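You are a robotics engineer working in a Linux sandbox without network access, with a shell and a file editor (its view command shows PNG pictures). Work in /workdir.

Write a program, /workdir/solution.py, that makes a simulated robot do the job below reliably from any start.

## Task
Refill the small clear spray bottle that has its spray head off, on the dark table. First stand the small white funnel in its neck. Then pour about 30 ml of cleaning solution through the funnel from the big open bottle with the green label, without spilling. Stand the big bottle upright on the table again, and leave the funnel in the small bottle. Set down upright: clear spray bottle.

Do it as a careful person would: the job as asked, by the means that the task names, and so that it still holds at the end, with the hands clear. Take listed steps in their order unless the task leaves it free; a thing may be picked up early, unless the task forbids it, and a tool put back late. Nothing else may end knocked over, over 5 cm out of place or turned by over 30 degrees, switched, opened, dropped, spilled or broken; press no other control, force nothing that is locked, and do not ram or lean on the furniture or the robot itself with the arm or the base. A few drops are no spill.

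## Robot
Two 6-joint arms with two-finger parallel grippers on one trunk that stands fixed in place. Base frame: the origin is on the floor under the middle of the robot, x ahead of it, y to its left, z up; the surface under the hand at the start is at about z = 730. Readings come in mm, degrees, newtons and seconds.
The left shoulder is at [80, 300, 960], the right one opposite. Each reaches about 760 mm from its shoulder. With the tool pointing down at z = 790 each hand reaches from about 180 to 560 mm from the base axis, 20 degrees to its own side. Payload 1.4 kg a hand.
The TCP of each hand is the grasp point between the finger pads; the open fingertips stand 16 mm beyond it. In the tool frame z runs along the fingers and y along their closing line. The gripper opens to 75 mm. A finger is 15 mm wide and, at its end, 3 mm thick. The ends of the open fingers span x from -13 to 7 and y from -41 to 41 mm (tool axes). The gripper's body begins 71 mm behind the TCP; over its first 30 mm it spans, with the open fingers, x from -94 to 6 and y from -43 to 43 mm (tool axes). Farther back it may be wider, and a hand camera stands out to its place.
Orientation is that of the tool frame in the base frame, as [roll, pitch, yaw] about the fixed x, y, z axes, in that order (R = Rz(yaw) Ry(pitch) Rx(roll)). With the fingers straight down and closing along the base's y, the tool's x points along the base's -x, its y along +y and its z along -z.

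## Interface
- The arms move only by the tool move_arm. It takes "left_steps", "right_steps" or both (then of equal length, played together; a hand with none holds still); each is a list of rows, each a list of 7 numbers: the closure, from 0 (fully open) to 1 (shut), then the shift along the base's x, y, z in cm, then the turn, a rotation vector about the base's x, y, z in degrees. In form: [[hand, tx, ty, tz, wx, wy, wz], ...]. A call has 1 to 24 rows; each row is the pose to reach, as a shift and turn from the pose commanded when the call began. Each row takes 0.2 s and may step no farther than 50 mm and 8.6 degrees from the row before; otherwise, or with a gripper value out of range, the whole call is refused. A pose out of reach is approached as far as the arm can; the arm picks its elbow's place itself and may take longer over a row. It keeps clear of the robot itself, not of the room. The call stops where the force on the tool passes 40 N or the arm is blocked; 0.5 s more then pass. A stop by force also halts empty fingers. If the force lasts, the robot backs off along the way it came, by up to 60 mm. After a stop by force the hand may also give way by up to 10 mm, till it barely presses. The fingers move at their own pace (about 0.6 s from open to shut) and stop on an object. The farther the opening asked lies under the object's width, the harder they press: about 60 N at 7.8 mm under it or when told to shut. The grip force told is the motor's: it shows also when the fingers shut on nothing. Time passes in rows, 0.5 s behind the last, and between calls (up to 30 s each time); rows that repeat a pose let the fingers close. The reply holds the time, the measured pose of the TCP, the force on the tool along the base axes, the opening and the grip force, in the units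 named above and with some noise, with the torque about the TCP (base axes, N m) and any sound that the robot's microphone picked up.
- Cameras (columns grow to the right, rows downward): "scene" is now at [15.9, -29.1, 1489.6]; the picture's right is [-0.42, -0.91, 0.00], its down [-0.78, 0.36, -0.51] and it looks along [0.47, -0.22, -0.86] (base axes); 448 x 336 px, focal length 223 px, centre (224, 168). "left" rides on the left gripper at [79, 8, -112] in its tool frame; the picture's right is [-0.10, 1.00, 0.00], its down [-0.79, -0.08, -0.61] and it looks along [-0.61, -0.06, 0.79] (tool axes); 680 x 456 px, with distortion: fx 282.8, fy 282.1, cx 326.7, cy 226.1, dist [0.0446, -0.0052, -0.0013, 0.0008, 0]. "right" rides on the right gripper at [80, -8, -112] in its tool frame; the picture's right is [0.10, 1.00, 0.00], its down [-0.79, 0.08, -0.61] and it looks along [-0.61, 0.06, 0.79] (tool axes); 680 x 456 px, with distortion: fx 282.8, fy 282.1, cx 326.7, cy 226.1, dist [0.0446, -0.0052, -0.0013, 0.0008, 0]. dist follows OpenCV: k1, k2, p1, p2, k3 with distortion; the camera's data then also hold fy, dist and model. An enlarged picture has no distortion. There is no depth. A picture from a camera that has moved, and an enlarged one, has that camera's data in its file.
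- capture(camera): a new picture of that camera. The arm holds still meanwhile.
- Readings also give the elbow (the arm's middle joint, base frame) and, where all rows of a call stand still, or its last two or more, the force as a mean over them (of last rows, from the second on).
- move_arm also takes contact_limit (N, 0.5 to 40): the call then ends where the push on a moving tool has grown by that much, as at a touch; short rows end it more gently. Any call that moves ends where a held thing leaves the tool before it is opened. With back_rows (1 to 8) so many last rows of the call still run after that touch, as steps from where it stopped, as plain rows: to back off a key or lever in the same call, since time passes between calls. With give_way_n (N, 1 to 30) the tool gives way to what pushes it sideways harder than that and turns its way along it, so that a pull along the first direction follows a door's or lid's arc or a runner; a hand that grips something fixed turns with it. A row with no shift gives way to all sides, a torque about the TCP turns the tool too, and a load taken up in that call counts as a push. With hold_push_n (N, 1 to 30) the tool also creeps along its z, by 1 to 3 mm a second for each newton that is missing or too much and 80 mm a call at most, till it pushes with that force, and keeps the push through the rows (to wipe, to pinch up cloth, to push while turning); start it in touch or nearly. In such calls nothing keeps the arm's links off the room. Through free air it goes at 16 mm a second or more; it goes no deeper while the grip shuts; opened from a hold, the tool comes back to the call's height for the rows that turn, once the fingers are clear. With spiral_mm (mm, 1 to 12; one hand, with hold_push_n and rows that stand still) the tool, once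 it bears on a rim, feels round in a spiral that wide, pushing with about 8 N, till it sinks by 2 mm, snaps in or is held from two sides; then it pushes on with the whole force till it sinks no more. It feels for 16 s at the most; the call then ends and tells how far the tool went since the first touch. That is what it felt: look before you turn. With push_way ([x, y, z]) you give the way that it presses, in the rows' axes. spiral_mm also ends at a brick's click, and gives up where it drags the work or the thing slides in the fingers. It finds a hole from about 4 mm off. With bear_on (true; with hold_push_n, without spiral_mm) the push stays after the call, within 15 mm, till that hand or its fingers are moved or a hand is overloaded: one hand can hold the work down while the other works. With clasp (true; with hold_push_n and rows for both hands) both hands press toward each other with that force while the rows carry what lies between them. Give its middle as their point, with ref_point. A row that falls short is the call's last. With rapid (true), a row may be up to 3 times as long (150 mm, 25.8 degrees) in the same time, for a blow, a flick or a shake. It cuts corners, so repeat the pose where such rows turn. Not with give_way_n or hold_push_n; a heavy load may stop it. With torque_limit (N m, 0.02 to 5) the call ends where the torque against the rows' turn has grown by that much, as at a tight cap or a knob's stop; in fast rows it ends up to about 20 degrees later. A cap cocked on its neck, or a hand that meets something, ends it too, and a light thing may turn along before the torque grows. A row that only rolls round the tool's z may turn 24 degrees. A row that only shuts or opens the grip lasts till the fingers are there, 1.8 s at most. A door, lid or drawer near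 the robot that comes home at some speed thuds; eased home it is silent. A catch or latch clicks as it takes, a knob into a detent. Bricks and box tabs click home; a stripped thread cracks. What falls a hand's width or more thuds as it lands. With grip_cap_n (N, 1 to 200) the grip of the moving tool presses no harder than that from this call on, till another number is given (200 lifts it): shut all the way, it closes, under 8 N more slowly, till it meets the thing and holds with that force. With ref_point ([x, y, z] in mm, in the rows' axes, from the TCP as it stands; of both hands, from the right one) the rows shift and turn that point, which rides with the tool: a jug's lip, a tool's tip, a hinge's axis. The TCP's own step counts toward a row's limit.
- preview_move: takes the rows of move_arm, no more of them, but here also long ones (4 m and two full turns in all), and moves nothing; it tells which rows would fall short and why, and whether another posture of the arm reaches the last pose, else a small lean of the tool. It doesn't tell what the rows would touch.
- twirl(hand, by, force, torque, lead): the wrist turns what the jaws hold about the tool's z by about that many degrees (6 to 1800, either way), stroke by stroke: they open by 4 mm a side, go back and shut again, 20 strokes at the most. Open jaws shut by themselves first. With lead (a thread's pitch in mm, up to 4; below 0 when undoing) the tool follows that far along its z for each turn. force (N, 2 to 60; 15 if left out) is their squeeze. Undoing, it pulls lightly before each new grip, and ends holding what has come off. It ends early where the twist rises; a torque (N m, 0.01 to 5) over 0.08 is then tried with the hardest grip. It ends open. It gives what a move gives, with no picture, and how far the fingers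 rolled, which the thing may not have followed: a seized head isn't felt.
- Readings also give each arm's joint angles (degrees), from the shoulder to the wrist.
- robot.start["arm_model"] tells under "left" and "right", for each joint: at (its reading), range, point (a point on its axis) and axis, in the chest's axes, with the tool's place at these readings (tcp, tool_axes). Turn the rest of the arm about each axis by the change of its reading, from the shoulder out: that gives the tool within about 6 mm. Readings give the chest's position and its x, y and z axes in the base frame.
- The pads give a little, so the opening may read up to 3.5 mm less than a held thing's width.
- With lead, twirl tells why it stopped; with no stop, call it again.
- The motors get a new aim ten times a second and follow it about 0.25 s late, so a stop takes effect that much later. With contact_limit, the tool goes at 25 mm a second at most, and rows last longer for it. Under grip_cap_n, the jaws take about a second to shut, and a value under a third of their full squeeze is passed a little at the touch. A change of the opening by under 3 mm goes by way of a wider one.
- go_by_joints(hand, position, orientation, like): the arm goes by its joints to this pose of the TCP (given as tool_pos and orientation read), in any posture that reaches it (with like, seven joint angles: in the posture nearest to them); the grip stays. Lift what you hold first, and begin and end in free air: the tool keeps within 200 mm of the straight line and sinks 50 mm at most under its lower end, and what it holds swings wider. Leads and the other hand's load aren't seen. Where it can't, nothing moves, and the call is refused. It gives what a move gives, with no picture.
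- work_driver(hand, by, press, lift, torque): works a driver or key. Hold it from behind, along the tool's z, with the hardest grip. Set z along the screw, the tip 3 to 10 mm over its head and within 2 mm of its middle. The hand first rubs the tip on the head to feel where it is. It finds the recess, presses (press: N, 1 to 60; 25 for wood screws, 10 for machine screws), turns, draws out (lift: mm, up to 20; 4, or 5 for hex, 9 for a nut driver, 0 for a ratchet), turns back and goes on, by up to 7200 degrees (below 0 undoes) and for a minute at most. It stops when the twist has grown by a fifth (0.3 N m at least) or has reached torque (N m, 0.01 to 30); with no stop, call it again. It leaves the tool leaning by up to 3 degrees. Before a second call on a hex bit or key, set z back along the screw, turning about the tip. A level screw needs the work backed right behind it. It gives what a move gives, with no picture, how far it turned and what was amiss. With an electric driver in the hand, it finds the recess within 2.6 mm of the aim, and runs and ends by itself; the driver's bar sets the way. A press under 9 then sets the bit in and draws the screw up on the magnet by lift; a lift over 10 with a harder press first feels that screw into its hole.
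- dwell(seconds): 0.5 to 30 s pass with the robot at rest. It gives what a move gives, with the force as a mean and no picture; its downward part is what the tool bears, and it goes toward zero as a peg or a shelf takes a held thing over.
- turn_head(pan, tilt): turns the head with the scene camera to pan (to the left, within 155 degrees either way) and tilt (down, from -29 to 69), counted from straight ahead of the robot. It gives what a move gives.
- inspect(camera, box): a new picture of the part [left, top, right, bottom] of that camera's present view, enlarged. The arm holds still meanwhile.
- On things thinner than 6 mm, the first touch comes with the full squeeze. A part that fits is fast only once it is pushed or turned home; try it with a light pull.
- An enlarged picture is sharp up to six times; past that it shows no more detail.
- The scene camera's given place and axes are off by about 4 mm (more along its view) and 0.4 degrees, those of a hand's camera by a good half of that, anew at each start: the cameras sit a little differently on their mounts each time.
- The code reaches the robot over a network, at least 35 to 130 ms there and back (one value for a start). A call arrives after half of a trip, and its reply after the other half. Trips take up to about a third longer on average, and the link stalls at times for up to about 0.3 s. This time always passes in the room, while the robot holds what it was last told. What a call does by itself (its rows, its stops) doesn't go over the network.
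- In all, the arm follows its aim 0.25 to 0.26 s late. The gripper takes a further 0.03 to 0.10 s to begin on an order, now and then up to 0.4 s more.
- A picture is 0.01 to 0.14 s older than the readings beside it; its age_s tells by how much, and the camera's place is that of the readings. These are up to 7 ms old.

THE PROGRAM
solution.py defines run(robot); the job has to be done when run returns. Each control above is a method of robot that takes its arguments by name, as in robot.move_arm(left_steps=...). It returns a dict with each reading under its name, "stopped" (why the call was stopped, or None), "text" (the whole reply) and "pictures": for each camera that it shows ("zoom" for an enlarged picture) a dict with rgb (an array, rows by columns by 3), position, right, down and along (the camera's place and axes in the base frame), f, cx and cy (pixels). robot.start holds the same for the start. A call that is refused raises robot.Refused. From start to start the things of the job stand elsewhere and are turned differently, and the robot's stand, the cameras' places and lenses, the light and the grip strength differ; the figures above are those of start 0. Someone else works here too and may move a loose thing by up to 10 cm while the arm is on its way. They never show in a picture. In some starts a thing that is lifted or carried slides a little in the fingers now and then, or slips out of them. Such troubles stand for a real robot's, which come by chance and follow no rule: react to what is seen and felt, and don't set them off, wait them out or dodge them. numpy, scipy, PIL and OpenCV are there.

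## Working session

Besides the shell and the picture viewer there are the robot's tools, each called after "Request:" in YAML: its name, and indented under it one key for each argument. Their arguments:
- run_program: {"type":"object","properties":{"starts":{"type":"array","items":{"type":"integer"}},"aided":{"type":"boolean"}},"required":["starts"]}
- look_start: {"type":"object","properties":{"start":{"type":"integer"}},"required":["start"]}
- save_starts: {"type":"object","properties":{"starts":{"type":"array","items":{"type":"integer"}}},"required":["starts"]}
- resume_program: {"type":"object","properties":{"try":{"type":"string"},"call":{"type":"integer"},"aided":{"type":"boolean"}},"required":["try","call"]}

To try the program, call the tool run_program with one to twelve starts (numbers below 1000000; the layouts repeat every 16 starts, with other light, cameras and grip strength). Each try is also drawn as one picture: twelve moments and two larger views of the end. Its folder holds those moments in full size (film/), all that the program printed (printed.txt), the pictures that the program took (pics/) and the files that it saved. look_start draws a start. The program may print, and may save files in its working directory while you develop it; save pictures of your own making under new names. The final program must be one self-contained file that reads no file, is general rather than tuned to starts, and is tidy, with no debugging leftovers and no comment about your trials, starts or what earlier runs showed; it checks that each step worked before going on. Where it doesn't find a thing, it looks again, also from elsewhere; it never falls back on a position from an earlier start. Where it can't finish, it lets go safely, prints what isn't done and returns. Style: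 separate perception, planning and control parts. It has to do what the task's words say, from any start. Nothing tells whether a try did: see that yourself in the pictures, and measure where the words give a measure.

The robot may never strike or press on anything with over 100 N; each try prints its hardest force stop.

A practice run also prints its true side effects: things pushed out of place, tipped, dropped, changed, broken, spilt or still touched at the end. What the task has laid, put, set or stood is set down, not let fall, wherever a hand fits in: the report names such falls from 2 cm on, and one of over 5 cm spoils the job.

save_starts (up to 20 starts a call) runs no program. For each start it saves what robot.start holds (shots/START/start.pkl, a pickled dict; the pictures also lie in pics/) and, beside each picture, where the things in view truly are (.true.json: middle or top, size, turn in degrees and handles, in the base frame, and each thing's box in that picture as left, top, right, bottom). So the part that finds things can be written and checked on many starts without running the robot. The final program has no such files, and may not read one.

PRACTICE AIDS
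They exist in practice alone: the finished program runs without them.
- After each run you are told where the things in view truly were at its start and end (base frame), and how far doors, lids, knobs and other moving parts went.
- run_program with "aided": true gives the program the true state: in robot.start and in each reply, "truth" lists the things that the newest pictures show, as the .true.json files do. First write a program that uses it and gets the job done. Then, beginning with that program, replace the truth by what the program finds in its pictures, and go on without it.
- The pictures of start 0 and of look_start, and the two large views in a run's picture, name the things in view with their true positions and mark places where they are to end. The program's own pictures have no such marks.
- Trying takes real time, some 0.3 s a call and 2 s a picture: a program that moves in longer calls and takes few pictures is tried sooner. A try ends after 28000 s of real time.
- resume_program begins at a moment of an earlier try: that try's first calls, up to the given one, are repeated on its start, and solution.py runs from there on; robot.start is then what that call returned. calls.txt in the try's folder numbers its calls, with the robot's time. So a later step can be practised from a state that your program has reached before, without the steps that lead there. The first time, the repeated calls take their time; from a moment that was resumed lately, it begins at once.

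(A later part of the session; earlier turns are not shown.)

```bash
cd /workdir; cat dev/build.sh; dev/build.sh final; wc solution.py; cat src/g_job.py
```

```text
#!/bin/bash
# build.sh [extra files...] : dev build.  build.sh final : the clean program
cd /workdir
if [ "$1" = final ]; then cat src/[a-y]_*.py > solution.py; else cat src/[a-y]_*.py "$@" dev/tail.py > solution.py; fi
python3 -m py_compile solution.py && wc -l solution.py
2078 solution.py
  2078  12307 102991 solution.py


# ======================================================================================
# The job
# ======================================================================================

WANTED_ML, ENOUGH_ML = 30.0, 26.0
FLOW = 3.6  # ml a second; a thinner stream may run down the bottle's outside
THROW = 10.0  # by so much the lip is drawn back for a full stream
HEAD_SHARE = 0.3  # of the funnel's place for the pour, since a hand's camera points a little off
AFTERFLOW = 1.7  # seconds of flow that follow the last look, on average
FUNNEL_FORCE, BIG_FORCE = 12.0, 50.0
BIG_WEIGHT = 2.4
SPOUT_AIMS = (-0.7, -0.7, -2.0, 0.6, -3.0)  # ahead of the neck's middle; a hand that meets the rim yields forward
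ATTEMPTS = 20


def trend(marks):
    """The rate and the latest value of a line through some (time, value) marks."""
    times, values = np.transpose(marks)
    return np.polyfit(times - times[-1], values, 1) if len(marks) > 1 else (0.0, values[0])


class Job:
    def __init__(self, robot):
        self.robot, self.rig = robot, Rig(robot)
        self.hands = self.rig.hands
        self.table = self.room = self.scene = None
        self.shunned = ()
        self.least_gap = 6.0
        self.doubt = 38.0  # how far the head and a hand may disagree on a place
        self.poured = 0.0

    # ---- Looking round and getting about ----

    def raise_hands(self):
        for hand in self.hands.values():
            if hand.pose.p[2] < TABLE_Z + 220:
                hand.go(hand.pose.shifted(50 * UP), 150, learn=False)
            hand.follow(joint_line(hand.joints, park_posture(hand.arm))[1:], learn=False)

    def survey(self):
        """Finds the things of the job, and looks again from elsewhere as long as one is missing."""
        held = {hand.load.shape for hand in self.hands.values() if hand.load}
        shapes = (SMALL, BIG) if held else (FUNNEL, SMALL, READY, BIG)
        for count, (view, doubt) in enumerate(chain(self.head_views(), self.hand_views())):
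            seen = read_scene(view, self.table, shapes, doubt)
            self.scene = self.scene.completed(seen) if count else seen
            if self.scene.missing() <= held:
                return
        raise Impasse("the funnel or a bottle can't be seen")

    def head_views(self):
        corners = np.array([[x, y, z] for x in (150, 850) for y in (-450, 450) for z in (TABLE_Z, TABLE_Z + 160)])
        for pan, tilt in ((0, 69), (-30, 60), (30, 60)):
            overview = self.rig.turn_head(pan, tilt)
            if self.table is None:
                self.table = table_outline(overview)
                self.room = room_border(self.table, np.vstack([self.body(hand) for hand in self.hands.values()]))
            yield self.rig.head.panorama(corners, overview), 1.0

    def hand_views(self):
        for spot in (np.array([x, y, TABLE_Z]) for x in (300, 550) for y in (0, -260, 260)):
            plan = self.plan(plan_vantage, spot) if depth_inside(self.table, spot[:2]) > -80 else None
            if plan:
                hand = self.hands[plan[0]]
                self.travel(hand, plan[1].posture)
                view = hand.camera.zoom(np.vstack([circle(spot + height * UP, UP, 190, 8) for height in (0, 130)]))
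                self.travel(hand, park_posture(hand.arm))
                yield view, 4.0

    def holder(self):
        return next((hand for hand in self.hands.values() if hand.load), None)

    def body(self, hand):
        return hand.arm.body(hand.joints, hand_balls(hand.opening))

    def space(self, hand):
        space = Space(hand.arm, self.scene, self.room, self.body(self.rig.other(hand)), hand_balls(hand.opening),
                      shunned=self.shunned, least_gap=self.least_gap)
        if hand.load is None:
            return space
        return replace(space, scene=self.scene.without(hand.load.shape), held=thing_balls(hand.load.shape, hand.load.held))

    def plan(self, planner, *details):
        return planner({side: self.space(hand) for side, hand in self.hands.items()},
                       {side: hand.camera.mount.p for side, hand in self.hands.items()}, *details)

    def travel(self, hand, posture):
        level_axis = hand.load.held.axis if hand.load and hand.load.shape is BIG else None
        path = route(self.space(hand), hand.joints, posture, level_axis)
        if path is None:
            raise Trouble(f"the {hand.side} arm has no clear way")
        hand.follow(path[1:], 150 if level_axis is None else 100, learn=False)

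    def parked(self, hand):
        return np.abs(hand.joints - park_posture(hand.arm)).max() < 4

    def calibrate(self, hand):
        for pitch in (33, 20):
            if not hand.camera.calibrated:
                self.travel(hand, park_posture(hand.arm, pitch))
                hand.camera.calibrate()

    def sight(self, hand, shape, guess, reach):
        """Looks at a thing with a hand's camera. One that has been moved calls for a new plan."""
        known = self.scene.place_of(shape)
        as_seen = Pose(guess.foot, turn(turn_between(known.axis, guess.axis)))
        others = [(other, Place(place.foot - known.foot, place.axis).out_of(as_seen)) for other, place in self.scene.without(shape).things]
        place = hand.camera.sight(shape, guess, reach, others)
        if np.linalg.norm(place.foot[:2] - known.foot[:2]) > self.doubt:
            self.doubt += 8
            raise Trouble(f"the {shape.name} seems to have been moved")
        return place

    # ---- Taking and letting go ----

    def approach(self, hand, shape, pick, steps, within):
        """Brings the open fingers round a thing, going on to the next step only when in line with it."""
        self.calibrate(hand)
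        hand.open_round(shape.width(pick.how.height))
        self.travel(hand, pick.posture)
        place, stage = self.sight(hand, shape, self.scene.place_of(shape), 40), 0
        for count in range(len(steps) + 6):
            hand.go(pick.how.pose(place, *steps[stage]), 70, learn=count > 0)
            place = self.sight(hand, shape, place, 10)
            miss = np.abs(hand.pose.into(pick.how.pose(place, *steps[stage]).p))
            if stage + 1 == len(steps) and np.all(miss < np.array(within) * max(1 + 0.3 * (count - len(steps)), 1)):
                return place
            if stage + 1 < len(steps) and miss[1] < (9 if stage == 0 else 3.5) and miss.max() < 20:
                stage += 1
        raise Trouble(f"the fingers can't be brought round the {shape.name}")

    def grasp(self, hand, shape, place, pick, force, above):
        width = shape.width(pick.how.height)
        hand.load = Load(shape, place.into(hand.pose), width, place, above)
        hand.set_opening(width + 5, 2, force)
        hand.set_opening(width - 14, 6)
        hand.check_load(strict=shape is FUNNEL)

    def release(self, hand):
        width, hand.load = hand.load.width, None
        hand.open_round(width)

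    def draw_back(self, hand):
        space = self.space(hand)
        if hand.pose.p[2] < TABLE_Z + 190 and space.gap(hand.joints[None])[0] < 40:
            hand.go(way_out(space, hand.pose) or hand.pose, 50, learn=False)

    def put_back(self, hand):
        load = hand.load
        while load.way_back:
            hand.go(load.way_back[-1], 60, learn=False)
            load.way_back = load.way_back[:-1]
        if np.linalg.norm(hand.load_place().foot - load.origin.foot) > 45:
            if load.shape is BIG:
                hand.check_load(strict=False)
                yaw = tool_yaw(hand.arm.poses([load.above])[0])
                for move in plan_standing(self.space(hand), load.held, self.scene.place_of(BIG), yaw)[:1]:
                    self.move_origin(load, move)
            self.travel(hand, load.above)
        self.set_down(hand)

    def move_origin(self, load, move):
        load.origin, load.above = moved(load.origin, *move.how), move.posture
        self.scene = self.scene.including(load.shape, moved(self.scene.place_of(load.shape), *move.how))

    def set_down(self, hand):
        """Sets the held thing down on its origin and lets go."""
        load = hand.load
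        for gap in (40, 10, -1):
            if gap < 0 or hand.check_load(strict=False).foot[2] > load.origin.foot[2] + gap:
                hand.go(hand.pose_for(Place(load.origin.foot + gap * UP, load.origin.axis)), 60 if gap > 0 else 20)
        load.weight = 0.0
        hand.go(hand.pose.shifted(-2 * UP), 20, learn=False)
        self.release(hand)

    def clear(self, hand):
        """Stands the big bottle back if this hand holds it, and takes the hand out of the head's view."""
        if hand.load and not hand.holds():
            print(f"The {hand.load.shape.name} has slipped out of the fingers.")
            self.release(hand)
        if hand.load and hand.load.shape is BIG:
            self.put_back(hand)
        if not self.parked(hand):
            self.draw_back(hand)
            self.travel(hand, park_posture(hand.arm))
        if hand.load is None:
            hand.open_round(FULL_OPENING)

    def clear_hands(self):
        first, second = sorted(self.hands.values(), key=lambda hand: (hand.load is None, hand.pose.p[2]))
        with suppress(Trouble):  # the second hand may be in its way
            self.clear(first)
        self.clear(second)
        self.clear(first)

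    # ---- The funnel ----

    def seat_funnel(self):
        hand = self.holder()
        if hand is None:
            plan = self.plan(plan_seating)
            if plan is None:
                return self.shift_funnel()
            hand = self.take_funnel(*plan[:2])
        seatings = plan_funnel_seating(self.space(hand), hand.camera.mount.p, hand.load.held)
        hand.load.uses += 1
        if not seatings or hand.load.uses > 3 or hand.load.width < FUNNEL.radius:
            self.put_back(hand)
            raise Trouble("this grip can't bring the funnel to the spray bottle")
        self.insert_funnel(hand, self.face_neck(hand, seatings))
        self.scene = self.scene.without(FUNNEL, SMALL).including(READY, self.scene.place_of(SMALL))
        self.release(hand)

    def shift_funnel(self):
        plan = self.plan(plan_funnel_shift)
        if plan is None:
            raise Impasse("no hand can bring the funnel to the spray bottle")
        hand = self.take_funnel(*plan[:2])
        self.move_origin(hand.load, plan[2])
        self.put_back(hand)

    def take_funnel(self, side, pick):
        hand = self.hands[side]
        funnel = self.approach(hand, FUNNEL, pick, FUNNEL_APPROACH[1:], (2.5, 1.0, 2.5))
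        self.grasp(hand, FUNNEL, funnel, pick, FUNNEL_FORCE, pick.posture)
        hand.go(hand.pose.shifted(20 * UP), 40, learn=False)
        hand.go(pick.how.pose(funnel, 50, 35), 90, learn=False)
        return hand

    def funnel_and_bottle(self, hand, small, reach, lean, strict=False):
        """The place of the held funnel and a sighting of the spray bottle below it, from one picture."""
        view = hand.camera.zoom(np.vstack([FUNNEL.surface(hand.load_place()), SMALL.surface(small)]), 0.8 * reach + 3)
        funnel = hand.check_load(view, strict)
        FUNNEL.hide(view, funnel)
        return funnel, locate(view, SMALL, small, reach, lean)

    def face_neck(self, hand, seatings):
        """Goes above the spray bottle with a heading in which no glare lies behind it. Returns its place."""
        def look(seating):
            self.travel(hand, seating.posture)
            return self.funnel_and_bottle(hand, self.scene.place_of(SMALL), 40, 4.0, strict=True)[1]

        tried = []
        for seating in seatings:
            if len(tried) < 3 and all(angle_between(heading(seating.how), heading(other.how)) > 40 for other, _ in tried):
                tried.append((seating, look(seating)))
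                if tried[-1][1].good and tried[-1][1].match > 0.84:
                    break
        seating, sighting = max(tried, key=lambda pair: pair[1].match)
        sighting = sighting if seating is tried[-1][0] else look(seating)
        if not sighting.good:
            raise Trouble("the spray bottle isn't where it was")
        return sighting.place

    def insert_funnel(self, hand, small):
        """Lowers the held funnel's spout into the neck, aiming a little differently after each miss."""
        above = hand.pose_for(Place(small.at(SMALL.height + 20), small.axis))
        drift = hand.drift(above, small.axis)
        hand.go(above.shifted(drift), 45)
        small, ahead = Place(small.foot + drift, small.axis), unit(np.cross(hand.pose.R[:, 1], UP))
        for offset in SPOUT_AIMS:
            if self.thread_spout(hand, small, offset * ahead):
                return
            tip = upright_frame(small, SMALL.height).into(hand.load_place().foot)
            hand.go(hand.pose.shifted((14 - tip[2]) * small.axis), 20, learn=False)
        raise Trouble("the funnel won't go into the neck")

    def thread_spout(self, hand, small, offset):
        """Creeps down with a look after each step. Gives up where the hand stalls or the bottle yields."""
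        heights, places = [], []
        for _ in range(30):
            funnel, sighting = self.funnel_and_bottle(hand, small, 8 if places else 14, 0.6)
            if sighting.seen < 0.1 or sighting.match < 0.5:
                return False
            small, mouth = sighting.place, upright_frame(sighting.place, SMALL.height)
            tip = mouth.into(funnel.foot)
            heights, places = heights + [hand.pose.p[2]], places + [small]
            stalled = len(heights) > 2 and heights[-3] - heights[-1] < 1.0 and tip[2] < 7
            inside, to_seat = tip[2] < -3 and np.linalg.norm(tip[:2]) < 3.5, tip[2] + SMALL.height - SEAT
            if inside and to_seat < (12 if stalled else 4.5):
                return True
            yields = angle_between(small.axis, places[0].axis) > 1.6 or np.linalg.norm(mouth.p - places[-2:][0].at(SMALL.height)) > 2.3
            if stalled or (not inside and (tip[2] < -3 or (yields and tip[2] < 4))):
                return False
            miss = mouth.out([0, 0, tip[2]]) + (0 if inside else offset) - funnel.foot
            descent = min(7, to_seat - 1) if inside else np.clip(0.3 * tip[2], 2, 5)
            if not inside and tip[2] < 5 and np.linalg.norm(miss) > 2.6:
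                if tip[2] < 1.5:
                    return False
                descent, heights = 0.0, []
            hand.creep(0.5 * miss - descent * small.axis)
        return False

    # ---- The pour ----

    def fill(self):
        plan = self.plan(plan_filling)
        if plan is None:
            raise Impasse("no hand can pour from the solution bottle")
        side, pick, pour, lookout = plan
        hand = self.hands[side]
        watcher = self.rig.other(hand)
        self.calibrate(hand)
        self.travel(watcher, lookout.posture)
        ready = self.scene.place_of(READY)
        watched = watcher.camera.sight(READY, ready, 15 + 0.12 * np.linalg.norm(ready.foot - watcher.camera.frame().p))
        self.take_big(hand, pick)
        rim = self.bring_to_funnel(hand, pour)
        self.pour(hand, pour.how, rim, self.gauge(watcher, watched))
        self.put_back(hand)

    def take_big(self, hand, pick):
        big = self.approach(hand, BIG, pick, BIG_APPROACH, (4.0, 1.5, 3.0))
        self.grasp(hand, BIG, big, pick, BIG_FORCE, pick.postures[-1])
        hand.load.weight = BIG_WEIGHT
        for step, speed in zip(BIG_LIFT, (30, 70, 90)):
            hand.go(pick.how.pose(big, *step), speed)
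        hand.check_load(strict=False)

    def bring_to_funnel(self, hand, pour):
        """Brings the bottle's lip over the funnel. Returns the funnel's rim as this hand finds it."""
        self.travel(hand, pour.posture)
        load, ready, reach = hand.load, self.scene.place_of(READY), 40
        for _ in range(3):
            big = hand.check_load()
            view = hand.camera.zoom(READY.surface(ready), 0.8 * reach + 3)
            BIG.hide(view, big, 2.0)
            sighting = locate(view, READY, ready, reach)
            if not sighting.good:
                raise Trouble("the spray bottle isn't where it was")
            ready, reach = sighting.place, 10
            bottle, funnel = fit_apart(view, ready)
            rim = Pose(funnel.place.at(READY.height), upright_frame(bottle.place).R)
            peek = pour.how.peek(load.held, rim)
            if np.linalg.norm(peek.p - hand.pose.p) < 6:
                break
            hand.go(peek, 50)
        rim = rim.shifted(hand.drift(pour.how.pose(load.held, rim, 80), rim.R[:, 2]))
        rim = rim.shifted(HEAD_SHARE * np.clip(self.scene.place_of(READY).foot - rim.p, -18, 18) * [1, 1, 0])
        for pose in pour.how.entry(load.held, rim):
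            load.way_back += (hand.pose,)
            hand.go(pose, 60)
        hand.check_load(strict=False)
        return rim

    def gauge(self, watcher, watched):
        """A function that measures the spray bottle's content, which has to stand where it was watched."""
        ready = watcher.camera.sight(READY, watched, 10)
        if np.any(np.abs(watcher.camera.frame().into([ready.at(64), watched.at(64)]).T @ [1, -1]) > (6, 6, 20)):
            raise Trouble("the spray bottle has been moved")
        points = np.vstack([READY.surface(ready), ready.at(165)])
        first = watcher.camera.zoom(points, 8)
        gauge = Gauge(first, fit_apart(first, ready)[0].place, self.poured)
        return lambda: gauge.content(watcher.camera.zoom(points, 8))

    def pour(self, hand, pour, rim, content):
        """Pours in one go or more, and measures after each when the funnel has run dry."""
        tilt, steepest = 70.0, 86.0
        for _ in range(12):
            tilt = self.tip_over(hand, pour, rim, content, tilt, steepest)
            hand.go(pour.pose(hand.load.held, rim, tilt - 9), 150, learn=False)
            self.rig.wait(3.0)
            self.poured = content() or self.poured
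            if self.poured >= ENOUGH_ML:
                return
            hand.check_load(strict=False)
            tilt, steepest = max(tilt - 5.0, 68.0), np.clip(tilt + 1.0, steepest, 93.0)
        raise Impasse("too little runs out of the solution bottle")

    def tip_over(self, hand, pour, rim, content, tilt, steepest):
        """Tips the bottle on little by little, till the level and its rise tell that it is enough or the bottle slides."""
        before, marks = self.poured, [(self.rig.time, self.poured)]
        while True:
            rate, amount = trend(marks[-4:])
            if amount + AFTERFLOW * rate >= WANTED_ML or tilt >= steepest + (3 if rate > 1 else 0):
                return tilt
            tilt += np.clip(0.38 + 0.14 * (FLOW - rate), 0, 0.7) if self.poured > 0 else 1.0
            back = min(2 * (self.poured - before), THROW)
            hand.go(pour.pose(hand.load.held, rim, tilt, (-back, 0, 0)), 30, learn=tilt < 76)
            if hand.notice_slide():
                return tilt
            self.poured = max(self.poured, content())
            marks.append((self.rig.time, self.poured))

    # ---- The whole ----

    def undone(self):
        """What is still to be done, as far as is known."""
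        seated = self.scene is not None and self.scene.place_of(READY) is not None
        standing_up = self.scene is not None and self.scene.place_of(BIG) is not None and self.holder() is None
        checks = ((seated, "the funnel isn't seen in the spray bottle"),
                  (self.poured >= ENOUGH_ML, f"only {self.poured:.0f} ml have been poured"),
                  (standing_up, "the solution bottle isn't seen standing free on the table"))
        return [text for done, text in checks if not done]

    def next_step(self):
        """Looks round and does the next thing. Returns whether all is done."""
        if self.room is None:
            self.raise_hands()
        else:
            self.clear_hands()
        self.survey()
        if self.scene.place_of(READY) is None:
            self.seat_funnel()
        elif self.poured < ENOUGH_ML:
            self.fill()
        else:
            return True
        return False

    def let_go(self):
        hand = self.holder()
        if hand and hand.holds():
            self.put_back(hand)
        if self.room is not None:
            self.clear_hands()
        return True

    def persist(self, action, attempts):
        """Repeats an action till it tells that it is through. Returns whether it got there."""
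        while attempts > 0:
            try:
                if action():
                    return True
                attempts -= 1
            except (Trouble, self.robot.Refused) as trouble:
                print(f"Trouble: {trouble}.")
                attempts -= getattr(trouble, "attempts", 1)
                self.shunned += tuple(hand.pose for hand in self.hands.values())
                self.least_gap -= 4.0 * isinstance(trouble, Impasse)
        return False


def run(robot):
    job = Job(robot)
    if job.persist(job.next_step, ATTEMPTS):
        print(f"Done: the funnel stands in the spray bottle, which holds about {job.poured:.0f} ml.")
    else:
        job.persist(job.let_go, 3)
        print(f"Not done: {'; '.join(job.undone()) or 'the end could not be checked'}.")
```

Request:
run_program:
  starts: [208,209,210,211,212,213,214,215,216,217,218,219]
  aided: false

```text
start 208: the program ran to its end; ended at 282 s after 224 calls; force stops 0; side effects: none; picture: runs/051_start208/film.png
truly, at the start (base frame, mm): small white funnel middle [412.0, -72.0, 760.0], turned 173.0 degrees; white-topped spray bottle middle [318.0, -72.0, 777.0], turned -176.0 degrees; solution bottle middle [583.0, -88.0, 808.0], turned 130.0 degrees; dark table top [600.0, 292.0, 730.0], turned 180.0 degrees; pink spray button middle [419.0, -181.0, 837.0], slid to -0.0 (shut 0.0, open 5.0); pink spray head middle [419.0, -181.0, 805.0], turned -140.0 degrees; white spray button middle [280.0, -197.0, 740.0], slid to -0.0 (shut 0.0, open 5.0); white spray head middle [309.0, -184.0, 740.0], turned 115.0 degrees; purple spray button middle [476.0, -173.0, 837.0], slid to -0.0 (shut 0.0, open 5.0); dip tube of the white head middle [356.0, -164.0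, 736.0], turned to 0.1 degrees (shut -32.0, open 32.0); purple spray head middle [476.0, -173.0, 805.0], turned -30.0 degrees; pink-topped spray bottle middle [419.0, -181.0, 776.0], turned -140.0 degrees; dip tube of the pink head middle [422.0, -179.0, 756.0], turned to -0.1 degrees (shut -32.0, open 32.0); purple-topped spray bottle middle [476.0, -173.0, 776.0], turned -30.0 degrees; dip tube of the purple head middle [472.0, -175.0, 756.0], turned to -0.1 degrees (shut -32.0, open 32.0); blue spray button middle [470.0, 650.0, 837.0], slid to -0.0 (shut 0.0, open 5.0)
truly, at the end (base frame, mm): small white funnel middle [318.0, -72.0, 828.0], turned 64.0 degrees; white-topped spray bottle middle [318.0, -72.0, 777.0], turned -176.0 degrees; solution bottle middle [585.0, -87.0, 808.0], turned 121.0 degrees; dark table top [600.0, 292.0, 730.0], turned 180.0 degrees; pink spray button middle [419.0, -181.0, 837.0], slid to -0.0 (shut 0.0, open 5.0); pink spray head middle [419.0, -181.0, 805.0], turned -140.0 degrees; white spray head middle [309.0, -184.0, 740.0], turned 115.0 degrees; purple spray button middle [476.0, -173.0, 837.0], slid to -0.0 (shut 0.0, open 5.0); purple spray head middle [476.0, -173.0, 805.0], turned -30.0 degrees; pink-topped spray bottle middle [419.0, -181.0, 776.0], turned -140.0 degrees; dip tube of the white head middle [356.0, -164.0, 736.0], turned to 0.1 degrees (shut -32.0, open 32.0); dip tube of the pink head middle [422.0, -179.0, 756.0], turned to -0.1 degrees (shut -32.0, open 32.0); purple-topped spray bottle middle [476.0, -173.0, 776.0], turned -30.0 degrees; dip tube of the purple head middle [472.0, -175.0, 756.0], turned to -0.1 degrees (shut -32.0, open 32.0)
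truly, parts that move: pink spray button slides from 0 (shut) to 5 (open) mm: -0 at the start, -0 to -0 on the way, -0 at the end; white spray button slides from 0 (shut) to 5 (open) mm: -0 at the start, -0 to -0 on the way, -0 at the end; purple spray button slides from 0 (shut) to 5 (open) mm: -0 at the start, -0 to -0 on the way, -0 at the end; dip tube of the white head turns from -32 (shut) to 32 (open) degrees: 0.1 at the start, 0.1 to 0.1 on the way, 0.1 at the end; dip tube of the pink head turns from -32 (shut) to 32 (open) degrees: -0.1 at the start, -0.1 to -0.1 on the way, -0.1 at the end; dip tube of the purple head turns from -32 (shut) to 32 (open) degrees: -0.1 at the start, -0.1 to -0.1 on the way, -0.1 at the end; blue spray button slides from 0 (shut) to 5 (open) mm: -0 at the start, -0 to -0 on the way, -0 at the end; flip lid of the solution bottle turns from 0 (shut) to 150 (open) degrees: -0 at the start, -0 to -0 on the way, -0 at the end
Trouble: the funnel isn't where it was.
Trouble: no hand can bring the funnel to the spray bottle.
Done: the funnel stands in the spray bottle, which holds about 34 ml.

start 209: the program ran to its end; ended at 176 s after 165 calls; force stops 0; side effects: none; picture: runs/051_start209/film.png
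truly, at the start (base frame, mm): small white funnel middle [311.0, -199.0, 760.0], turned 94.0 degrees; white-topped spray bottle middle [403.0, -244.0, 777.0], turned -152.0 degrees; solution bottle middle [678.0, -285.0, 808.0], turned -49.0 degrees; dark table top [600.0, 192.0, 730.0], turned -180.0 degrees; pink spray button middle [497.0, -281.0, 837.0], slid to -0.0 (shut 0.0, open 5.0); white spray button middle [385.0, -331.0, 741.0], slid to -0.0 (shut 0.0, open 5.0); pink spray head middle [497.0, -281.0, 805.0], turned -140.0 degrees; white spray head middle [415.0, -320.0, 740.0], turned -71.0 degrees; purple spray button middle [554.0, -273.0, 837.0], slid to -0.0 (shut 0.0, open 5.0); dip tube of the white head middle [464.0, -306.0, 737.0], turned to 0.0 degrees (shut -32.0, open 32.0); pink-topped spray bottle middle [497.0, -281.0, 776.0], turned -140.0 degrees; blue spray button middle [470.0, 550.0, 837.0], slid to -0.0 (shut 0.0, open 5.0); purple spray head middle [554.0, -273.0, 805.0], turned -30.0 degrees; blue spray head middle [470.0, 550.0, 805.0], turned 0.0 degrees; dip tube of the pink head middle [500.0, -279.0, 756.0], turned to -0.1 degrees (shut -32.0, open 32.0); purple-topped spray bottle middle [554.0, -273.0, 776.0], turned -30.0 degrees
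truly, at the end (base frame, mm): small white funnel middle [403.0, -244.0, 828.0], turned 58.0 degrees; white-topped spray bottle middle [403.0, -244.0, 777.0], turned -152.0 degrees; solution bottle middle [681.0, -284.0, 808.0], turned -40.0 degrees; dark table top [600.0, 192.0, 730.0], turned -180.0 degrees; pink spray button middle [497.0, -281.0, 837.0], slid to -0.0 (shut 0.0, open 5.0); pink spray head middle [497.0, -281.0, 805.0], turned -140.0 degrees; white spray button middle [385.0, -331.0, 741.0], slid to -0.0 (shut 0.0, open 5.0); white spray head middle [415.0, -320.0, 740.0], turned -71.0 degrees; purple spray button middle [554.0, -273.0, 837.0], slid to -0.0 (shut 0.0, open 5.0); pink-topped spray bottle middle [497.0, -281.0, 776.0], turned -140.0 degrees; dip tube of the white head middle [464.0, -306.0, 737.0], turned to 0.0 degrees (shut -32.0, open 32.0); purple spray head middle [554.0, -273.0, 805.0], turned -30.0 degrees; dip tube of the pink head middle [500.0, -279.0, 756.0], turned to -0.1 degrees (shut -32.0, open 32.0); blue spray button middle [470.0, 550.0, 837.0], slid to -0.0 (shut 0.0, open 5.0); blue spray head middle [470.0, 550.0, 805.0], turned 0.0 degrees
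truly, parts that move: pink spray button slides from 0 (shut) to 5 (open) mm: -0 at the start, -0 to -0 on the way, -0 at the end; white spray button slides from 0 (shut) to 5 (open) mm: -0 at the start, -0 to -0 on the way, -0 at the end; purple spray button slides from 0 (shut) to 5 (open) mm: -0 at the start, -0 to -0 on the way, -0 at the end; dip tube of the white head turns from -32 (shut) to 32 (open) degrees: 0 at the start, 0 to 0 on the way, 0 at the end; blue spray button slides from 0 (shut) to 5 (open) mm: -0 at the start, -0 to -0 on the way, -0 at the end; dip tube of the pink head turns from -32 (shut) to 32 (open) degrees: -0.1 at the start, -0.1 to -0.1 on the way, -0.1 at the end; dip tube of the purple head turns from -32 (shut) to 32 (open) degrees: -0.1 at the start, -0.1 to -0.1 on the way, -0.1 at the end; flip lid of the solution bottle turns from 0 (shut) to 150 (open) degrees: -0 at the start, -0 to -0 on the way, -0 at the end
Done: the funnel stands in the spray bottle, which holds about 31 ml.

start 210: the program ran to its end; ended at 219 s after 198 calls; force stops 0; side effects: none; picture: runs/051_start210/film.png
truly, at the start (base frame, mm): small white funnel middle [274.0, 26.0, 760.0], turned -159.0 degrees; white-topped spray bottle middle [422.0, -76.0, 777.0], turned -60.0 degrees; solution bottle middle [780.0, -278.0, 808.0], turned -113.0 degrees; dark table top [600.0, 242.0, 730.0], turned 180.0 degrees; blue-topped spray bottle middle [470.0, 600.0, 776.0], turned 0.0 degrees; folded duster middle [699.0, 435.0, 741.0]; pink spray button middle [533.0, -151.0, 837.0], slid to -0.0 (shut 0.0, open 5.0); white spray button middle [427.0, -219.0, 740.0], slid to -0.0 (shut 0.0, open 5.0); green spray head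 middle [580.0, 620.0, 807.0], turned -120.0 degrees; white spray head middle [457.0, -208.0, 740.0], turned 111.0 degrees; pink spray head middle [533.0, -151.0, 805.0], turned -140.0 degrees; green-topped spray bottle middle [580.0, 620.0, 777.0], turned -120.0 degrees; dip tube of the green head middle [580.0, 616.0, 756.0], turned to -0.1 degrees (shut -32.0, open 32.0); pink-topped spray bottle middle [533.0, -151.0, 776.0], turned -140.0 degrees; dip tube of the white head middle [504.0, -188.0, 736.0], turned to 0.4 degrees (shut -32.0, open 32.0); purple spray button middle [589.0, -142.0, 837.0], slid to -0.0 (shut 0.0, open 5.0)
truly, at the end (base frame, mm): small white funnel middle [422.0, -76.0, 828.0], turned 157.0 degrees; white-topped spray bottle middle [422.0, -76.0, 777.0], turned -60.0 degrees; solution bottle middle [777.0, -277.0, 808.0], turned -112.0 degrees; dark table top [600.0, 242.0, 730.0], turned 180.0 degrees; white spray button middle [427.0, -219.0, 740.0], slid to -0.0 (shut 0.0, open 5.0); white spray head middle [457.0, -208.0, 740.0], turned 111.0 degrees; pink spray button middle [533.0, -151.0, 837.0], slid to -0.0 (shut 0.0, open 5.0); pink spray head middle [533.0, -151.0, 805.0], turned -140.0 degrees
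truly, parts that move: pink spray button slides from 0 (shut) to 5 (open) mm: -0 at the start, -0 to -0 on the way, -0 at the end; white spray button slides from 0 (shut) to 5 (open) mm: -0 at the start, -0 to -0 on the way, -0 at the end; dip tube of the green head turns from -32 (shut) to 32 (open) degrees: -0.1 at the start, -0.1 to -0.1 on the way, -0.1 at the end; dip tube of the white head turns from -32 (shut) to 32 (open) degrees: 0.4 at the start, 0.4 to 0.4 on the way, 0.4 at the end; purple spray button slides from 0 (shut) to 5 (open) mm: -0 at the start, -0 to -0 on the way, -0 at the end; dip tube of the pink head turns from -32 (shut) to 32 (open) degrees: -0.1 at the start, -0.1 to -0.1 on the way, -0.1 at the end; dip tube of the purple head turns from -32 (shut) to 32 (open) degrees: -0.1 at the start, -0.1 to -0.1 on the way, -0.1 at the end; flip lid of the solution bottle turns from 0 (shut) to 150 (open) degrees: -0 at the start, -0 to -0 on the way, -0 at the end
Done: the funnel stands in the spray bottle, which holds about 32 ml.

start 211: the program ran to its end; ended at 192 s after 171 calls; force stops 0; side effects: none; picture: runs/051_start211/film.png
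truly, at the start (base frame, mm): small white funnel middle [362.0, 208.0, 760.0], turned 26.0 degrees; white-topped spray bottle middle [451.0, 3.0, 777.0], turned 51.0 degrees; solution bottle middle [476.0, 317.0, 808.0], turned 151.0 degrees; dark table top [253.0, 595.0, 730.0], turned -135.0 degrees; pink spray button middle [450.0, 124.0, 837.0], slid to -0.0 (shut 0.0, open 5.0); pink spray head middle [450.0, 124.0, 805.0], turned -95.0 degrees; purple spray button middle [485.0, 170.0, 837.0], slid to -0.0 (shut 0.0, open 5.0); white spray button middle [366.0, 41.0, 740.0], slid to -0.0 (shut 0.0, open 5.0); purple spray head middle [485.0, 170.0, 805.0], turned 15.0 degrees; white spray head middle [378.0, 70.0, 740.0], turned -22.0 degrees; dip tube of the white head middle [399.0, 117.0, 737.0], turned to 0.3 degrees (shut -32.0, open 32.0); pink-topped spray bottle middle [450.0, 124.0, 776.0], turned -95.0 degrees; dip tube of the pink head middle [451.0, 127.0, 756.0], turned to -0.1 degrees (shut -32.0, open 32.0); purple-topped spray bottle middle [485.0, 170.0, 776.0], turned 15.0 degrees; dip tube of the purple head middle [483.0, 166.0, 756.0], turned to -0.1 degrees (shut -32.0, open 32.0)
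truly, at the end (base frame, mm): small white funnel middle [451.0, 3.0, 828.0], turned -1.0 degrees; white-topped spray bottle middle [451.0, 3.0, 777.0], turned 51.0 degrees; solution bottle middle [477.0, 320.0, 808.0], turned 146.0 degrees; dark table top [253.0, 595.0, 730.0], turned -135.0 degrees; pink spray button middle [450.0, 124.0, 837.0], slid to -0.0 (shut 0.0, open 5.0); purple spray button middle [485.0, 170.0, 837.0], slid to -0.0 (shut 0.0, open 5.0); pink spray head middle [450.0, 124.0, 805.0], turned -95.0 degrees; purple spray head middle [485.0, 170.0, 805.0], turned 15.0 degrees; pink-topped spray bottle middle [450.0, 124.0, 776.0], turned -95.0 degrees; purple-topped spray bottle middle [485.0, 170.0, 776.0], turned 15.0 degrees; dip tube of the white head middle [399.0, 117.0, 737.0], turned to 0.3 degrees (shut -32.0, open 32.0); dip tube of the pink head middle [451.0, 127.0, 756.0], turned to -0.1 degrees (shut -32.0, open 32.0); dip tube of the purple head middle [483.0, 166.0, 756.0], turned to -0.1 degrees (shut -32.0, open 32.0)
truly, parts that move: pink spray button slides from 0 (shut) to 5 (open) mm: -0 at the start, -0 to -0 on the way, -0 at the end; purple spray button slides from 0 (shut) to 5 (open) mm: -0 at the start, -0 to -0 on the way, -0 at the end; white spray button slides from 0 (shut) to 5 (open) mm: -0 at the start, -0 to -0 on the way, -0 at the end; dip tube of the white head turns from -32 (shut) to 32 (open) degrees: 0.3 at the start, 0.3 to 0.3 on the way, 0.3 at the end; dip tube of the pink head turns from -32 (shut) to 32 (open) degrees: -0.1 at the start, -0.1 to -0.1 on the way, -0.1 at the end; dip tube of the purple head turns from -32 (shut) to 32 (open) degrees: -0.1 at the start, -0.1 to -0.1 on the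 way, -0.1 at the end; flip lid of the solution bottle turns from 0 (shut) to 150 (open) degrees: -0 at the start, -0 to -0 on the way, -0 at the end
Done: the funnel stands in the spray bottle, which holds about 30 ml.

start 212: the program ran to its end; ended at 263 s after 217 calls; force stops 0; side effects: none; picture: runs/051_start212/film.png
truly, at the start (base frame, mm): small white funnel middle [348.0, -4.0, 760.0], turned 159.0 degrees; white-topped spray bottle middle [494.0, -319.0, 777.0], turned -149.0 degrees; solution bottle middle [787.0, -275.0, 808.0], turned -52.0 degrees; dark table top [600.0, 192.0, 730.0], turned -180.0 degrees; white spray button middle [420.0, -278.0, 740.0], slid to -0.0 (shut 0.0, open 5.0); white spray head middle [450.0, -268.0, 740.0], turned -70.0 degrees; pink spray button middle [533.0, -227.0, 837.0], slid to -0.0 (shut 0.0, open 5.0); pink spray head middle [533.0, -227.0, 805.0], turned -140.0 degrees; blue spray button middle [470.0, 550.0, 837.0], slid to -0.0 (shut 0.0, open 5.0); blue spray head middle [470.0, 550.0, 805.0], turned 0.0 degrees; dip tube of the white head middle [499.0, -254.0, 739.0], turned to 0.1 degrees (shut -32.0, open 32.0); pink-topped spray bottle middle [533.0, -227.0, 776.0], turned -140.0 degrees; purple spray button middle [589.0, -218.0, 837.0], slid to -0.0 (shut 0.0, open 5.0); purple spray head middle [589.0, -218.0, 805.0], turned -30.0 degrees; dip tube of the pink head middle [536.0, -225.0, 756.0], turned to -0.1 degrees (shut -32.0, open 32.0); blue-topped spray bottle middle [470.0, 550.0, 776.0], turned 0.0 degrees
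truly, at the end (base frame, mm): small white funnel middle [494.0, -319.0, 828.0], turned 47.0 degrees; white-topped spray bottle middle [494.0, -319.0, 777.0], turned -149.0 degrees; solution bottle middle [747.0, -273.0, 808.0], turned -41.0 degrees; dark table top [600.0, 192.0, 730.0], turned -180.0 degrees; white spray button middle [420.0, -278.0, 740.0], slid to -0.0 (shut 0.0, open 5.0); pink spray button middle [533.0, -227.0, 837.0], slid to -0.0 (shut 0.0, open 5.0); white spray head middle [450.0, -268.0, 740.0], turned -70.0 degrees; pink spray head middle [533.0, -227.0, 805.0], turned -140.0 degrees; blue spray button middle [470.0, 550.0, 837.0], slid to -0.0 (shut 0.0, open 5.0); blue spray head middle [470.0, 550.0, 805.0], turned 0.0 degrees; dip tube of the white head middle [499.0, -254.0, 739.0], turned to 0.1 degrees (shut -32.0, open 32.0)
truly, parts that move: white spray button slides from 0 (shut) to 5 (open) mm: -0 at the start, -0 to -0 on the way, -0 at the end; pink spray button slides from 0 (shut) to 5 (open) mm: -0 at the start, -0 to -0 on the way, -0 at the end; blue spray button slides from 0 (shut) to 5 (open) mm: -0 at the start, -0 to -0 on the way, -0 at the end; dip tube of the white head turns from -32 (shut) to 32 (open) degrees: 0.1 at the start, 0.1 to 0.1 on the way, 0.1 at the end; purple spray button slides from 0 (shut) to 5 (open) mm: -0 at the start, -0 to -0 on the way, -0 at the end; dip tube of the pink head turns from -32 (shut) to 32 (open) degrees: -0.1 at the start, -0.1 to -0.1 on the way, -0.1 at the end; dip tube of the purple head turns from -32 (shut) to 32 (open) degrees: -0.1 at the start, -0.1 to -0.1 on the way, -0.1 at the end; flip lid of the solution bottle turns from 0 (shut) to 150 (open) degrees: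 -0 at the start, -0 to -0 on the way, -0 at the end
Trouble: the funnel isn't where it was.
Done: the funnel stands in the spray bottle, which holds about 31 ml.

start 213: the program ran to its end; ended at 197 s after 181 calls; force stops 0; side effects: none; picture: runs/051_start213/film.png
truly, at the start (base frame, mm): small white funnel middle [404.0, -175.0, 760.0], turned 34.0 degrees; white-topped spray bottle middle [468.0, -337.0, 777.0], turned -92.0 degrees; solution bottle middle [686.0, -351.0, 808.0], turned 37.0 degrees; dark table top [600.0, 192.0, 730.0], turned -180.0 degrees; pink spray button middle [452.0, -281.0, 837.0], slid to -0.0 (shut 0.0, open 5.0); pink spray head middle [452.0, -281.0, 805.0], turned -140.0 degrees; white spray button middle [319.0, -286.0, 740.0], slid to -0.0 (shut 0.0, open 5.0); purple spray button middle [509.0, -273.0, 837.0], slid to -0.0 (shut 0.0, open 5.0); white spray head middle [347.0, -272.0, 740.0], turned 116.0 degrees; purple spray head middle [509.0, -273.0, 805.0], turned -30.0 degrees; pink-topped spray bottle middle [452.0, -281.0, 776.0], turned -140.0 degrees; dip tube of the white head middle [393.0, -251.0, 736.0], turned to 0.1 degrees (shut -32.0, open 32.0); dip tube of the pink head middle [455.0, -279.0, 756.0], turned to -0.1 degrees (shut -32.0, open 32.0); purple-topped spray bottle middle [509.0, -273.0, 776.0], turned -30.0 degrees; blue spray button middle [470.0, 550.0, 837.0], slid to -0.0 (shut 0.0, open 5.0); dip tube of the purple head middle [505.0, -274.0, 756.0], turned to -0.1 degrees (shut -32.0, open 32.0)
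truly, at the end (base frame, mm): small white funnel middle [468.0, -337.0, 828.0], turned -32.0 degrees; white-topped spray bottle middle [468.0, -337.0, 777.0], turned -92.0 degrees; solution bottle middle [689.0, -350.0, 808.0], turned 32.0 degrees; dark table top [600.0, 192.0, 730.0], turned -180.0 degrees; pink spray button middle [452.0, -281.0, 837.0], slid to -0.0 (shut 0.0, open 5.0); pink spray head middle [452.0, -281.0, 805.0], turned -140.0 degrees; white spray head middle [347.0, -272.0, 740.0], turned 116.0 degrees; purple spray button middle [509.0, -273.0, 837.0], slid to -0.0 (shut 0.0, open 5.0); purple spray head middle [509.0, -273.0, 805.0], turned -30.0 degrees; dip tube of the white head middle [393.0, -251.0, 736.0], turned to 0.1 degrees (shut -32.0, open 32.0); pink-topped spray bottle middle [452.0, -281.0, 776.0], turned -140.0 degrees; dip tube of the pink head middle [455.0, -279.0, 756.0], turned to -0.1 degrees (shut -32.0, open 32.0); purple-topped spray bottle middle [509.0, -273.0, 776.0], turned -30.0 degrees; blue spray button middle [470.0, 550.0, 837.0], slid to -0.0 (shut 0.0, open 5.0); dip tube of the purple head middle [505.0, -274.0, 756.0], turned to -0.1 degrees (shut -32.0, open 32.0); blue spray head middle [470.0, 550.0, 805.0], turned 0.0 degrees
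truly, parts that move: pink spray button slides from 0 (shut) to 5 (open) mm: -0 at the start, -0 to -0 on the way, -0 at the end; white spray button slides from 0 (shut) to 5 (open) mm: -0 at the start, -0 to -0 on the way, -0 at the end; purple spray button slides from 0 (shut) to 5 (open) mm: -0 at the start, -0 to -0 on the way, -0 at the end; dip tube of the white head turns from -32 (shut) to 32 (open) degrees: 0.1 at the start, 0.1 to 0.1 on the way, 0.1 at the end; dip tube of the pink head turns from -32 (shut) to 32 (open) degrees: -0.1 at the start, -0.1 to -0.1 on the way, -0.1 at the end; blue spray button slides from 0 (shut) to 5 (open) mm: -0 at the start, -0 to -0 on the way, -0 at the end; dip tube of the purple head turns from -32 (shut) to 32 (open) degrees: -0.1 at the start, -0.1 to -0.1 on the way, -0.1 at the end; flip lid of the solution bottle turns from 0 (shut) to 150 (open) degrees: -0 at the start, -0 to -0 on the way, -0 at the end
Done: the funnel stands in the spray bottle, which holds about 27 ml.

start 214: the program ran to its end; ended at 185 s after 175 calls; force stops 0; side effects: none; picture: runs/051_start214/film.png
truly, at the start (base frame, mm): small white funnel middle [288.0, -67.0, 760.0], turned -94.0 degrees; white-topped spray bottle middle [242.0, -213.0, 777.0], turned -39.0 degrees; solution bottle middle [680.0, -210.0, 808.0], turned -148.0 degrees; dark table top [600.0, 292.0, 730.0], turned -180.0 degrees; pink spray button middle [423.0, -181.0, 837.0], slid to -0.0 (shut 0.0, open 5.0); pink spray head middle [423.0, -181.0, 805.0], turned -140.0 degrees; purple spray button middle [480.0, -173.0, 837.0], slid to -0.0 (shut 0.0, open 5.0); purple spray head middle [480.0, -173.0, 805.0], turned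 -30.0 degrees; pink-topped spray bottle middle [423.0, -181.0, 776.0], turned -140.0 degrees; dip tube of the pink head middle [426.0, -179.0, 756.0], turned to -0.1 degrees (shut -32.0, open 32.0); purple-topped spray bottle middle [480.0, -173.0, 776.0], turned -30.0 degrees; dip tube of the purple head middle [476.0, -174.0, 756.0], turned to -0.1 degrees (shut -32.0, open 32.0); blue spray button middle [470.0, 650.0, 837.0], slid to -0.0 (shut 0.0, open 5.0); blue spray head middle [470.0, 650.0, 805.0], turned 0.0 degrees
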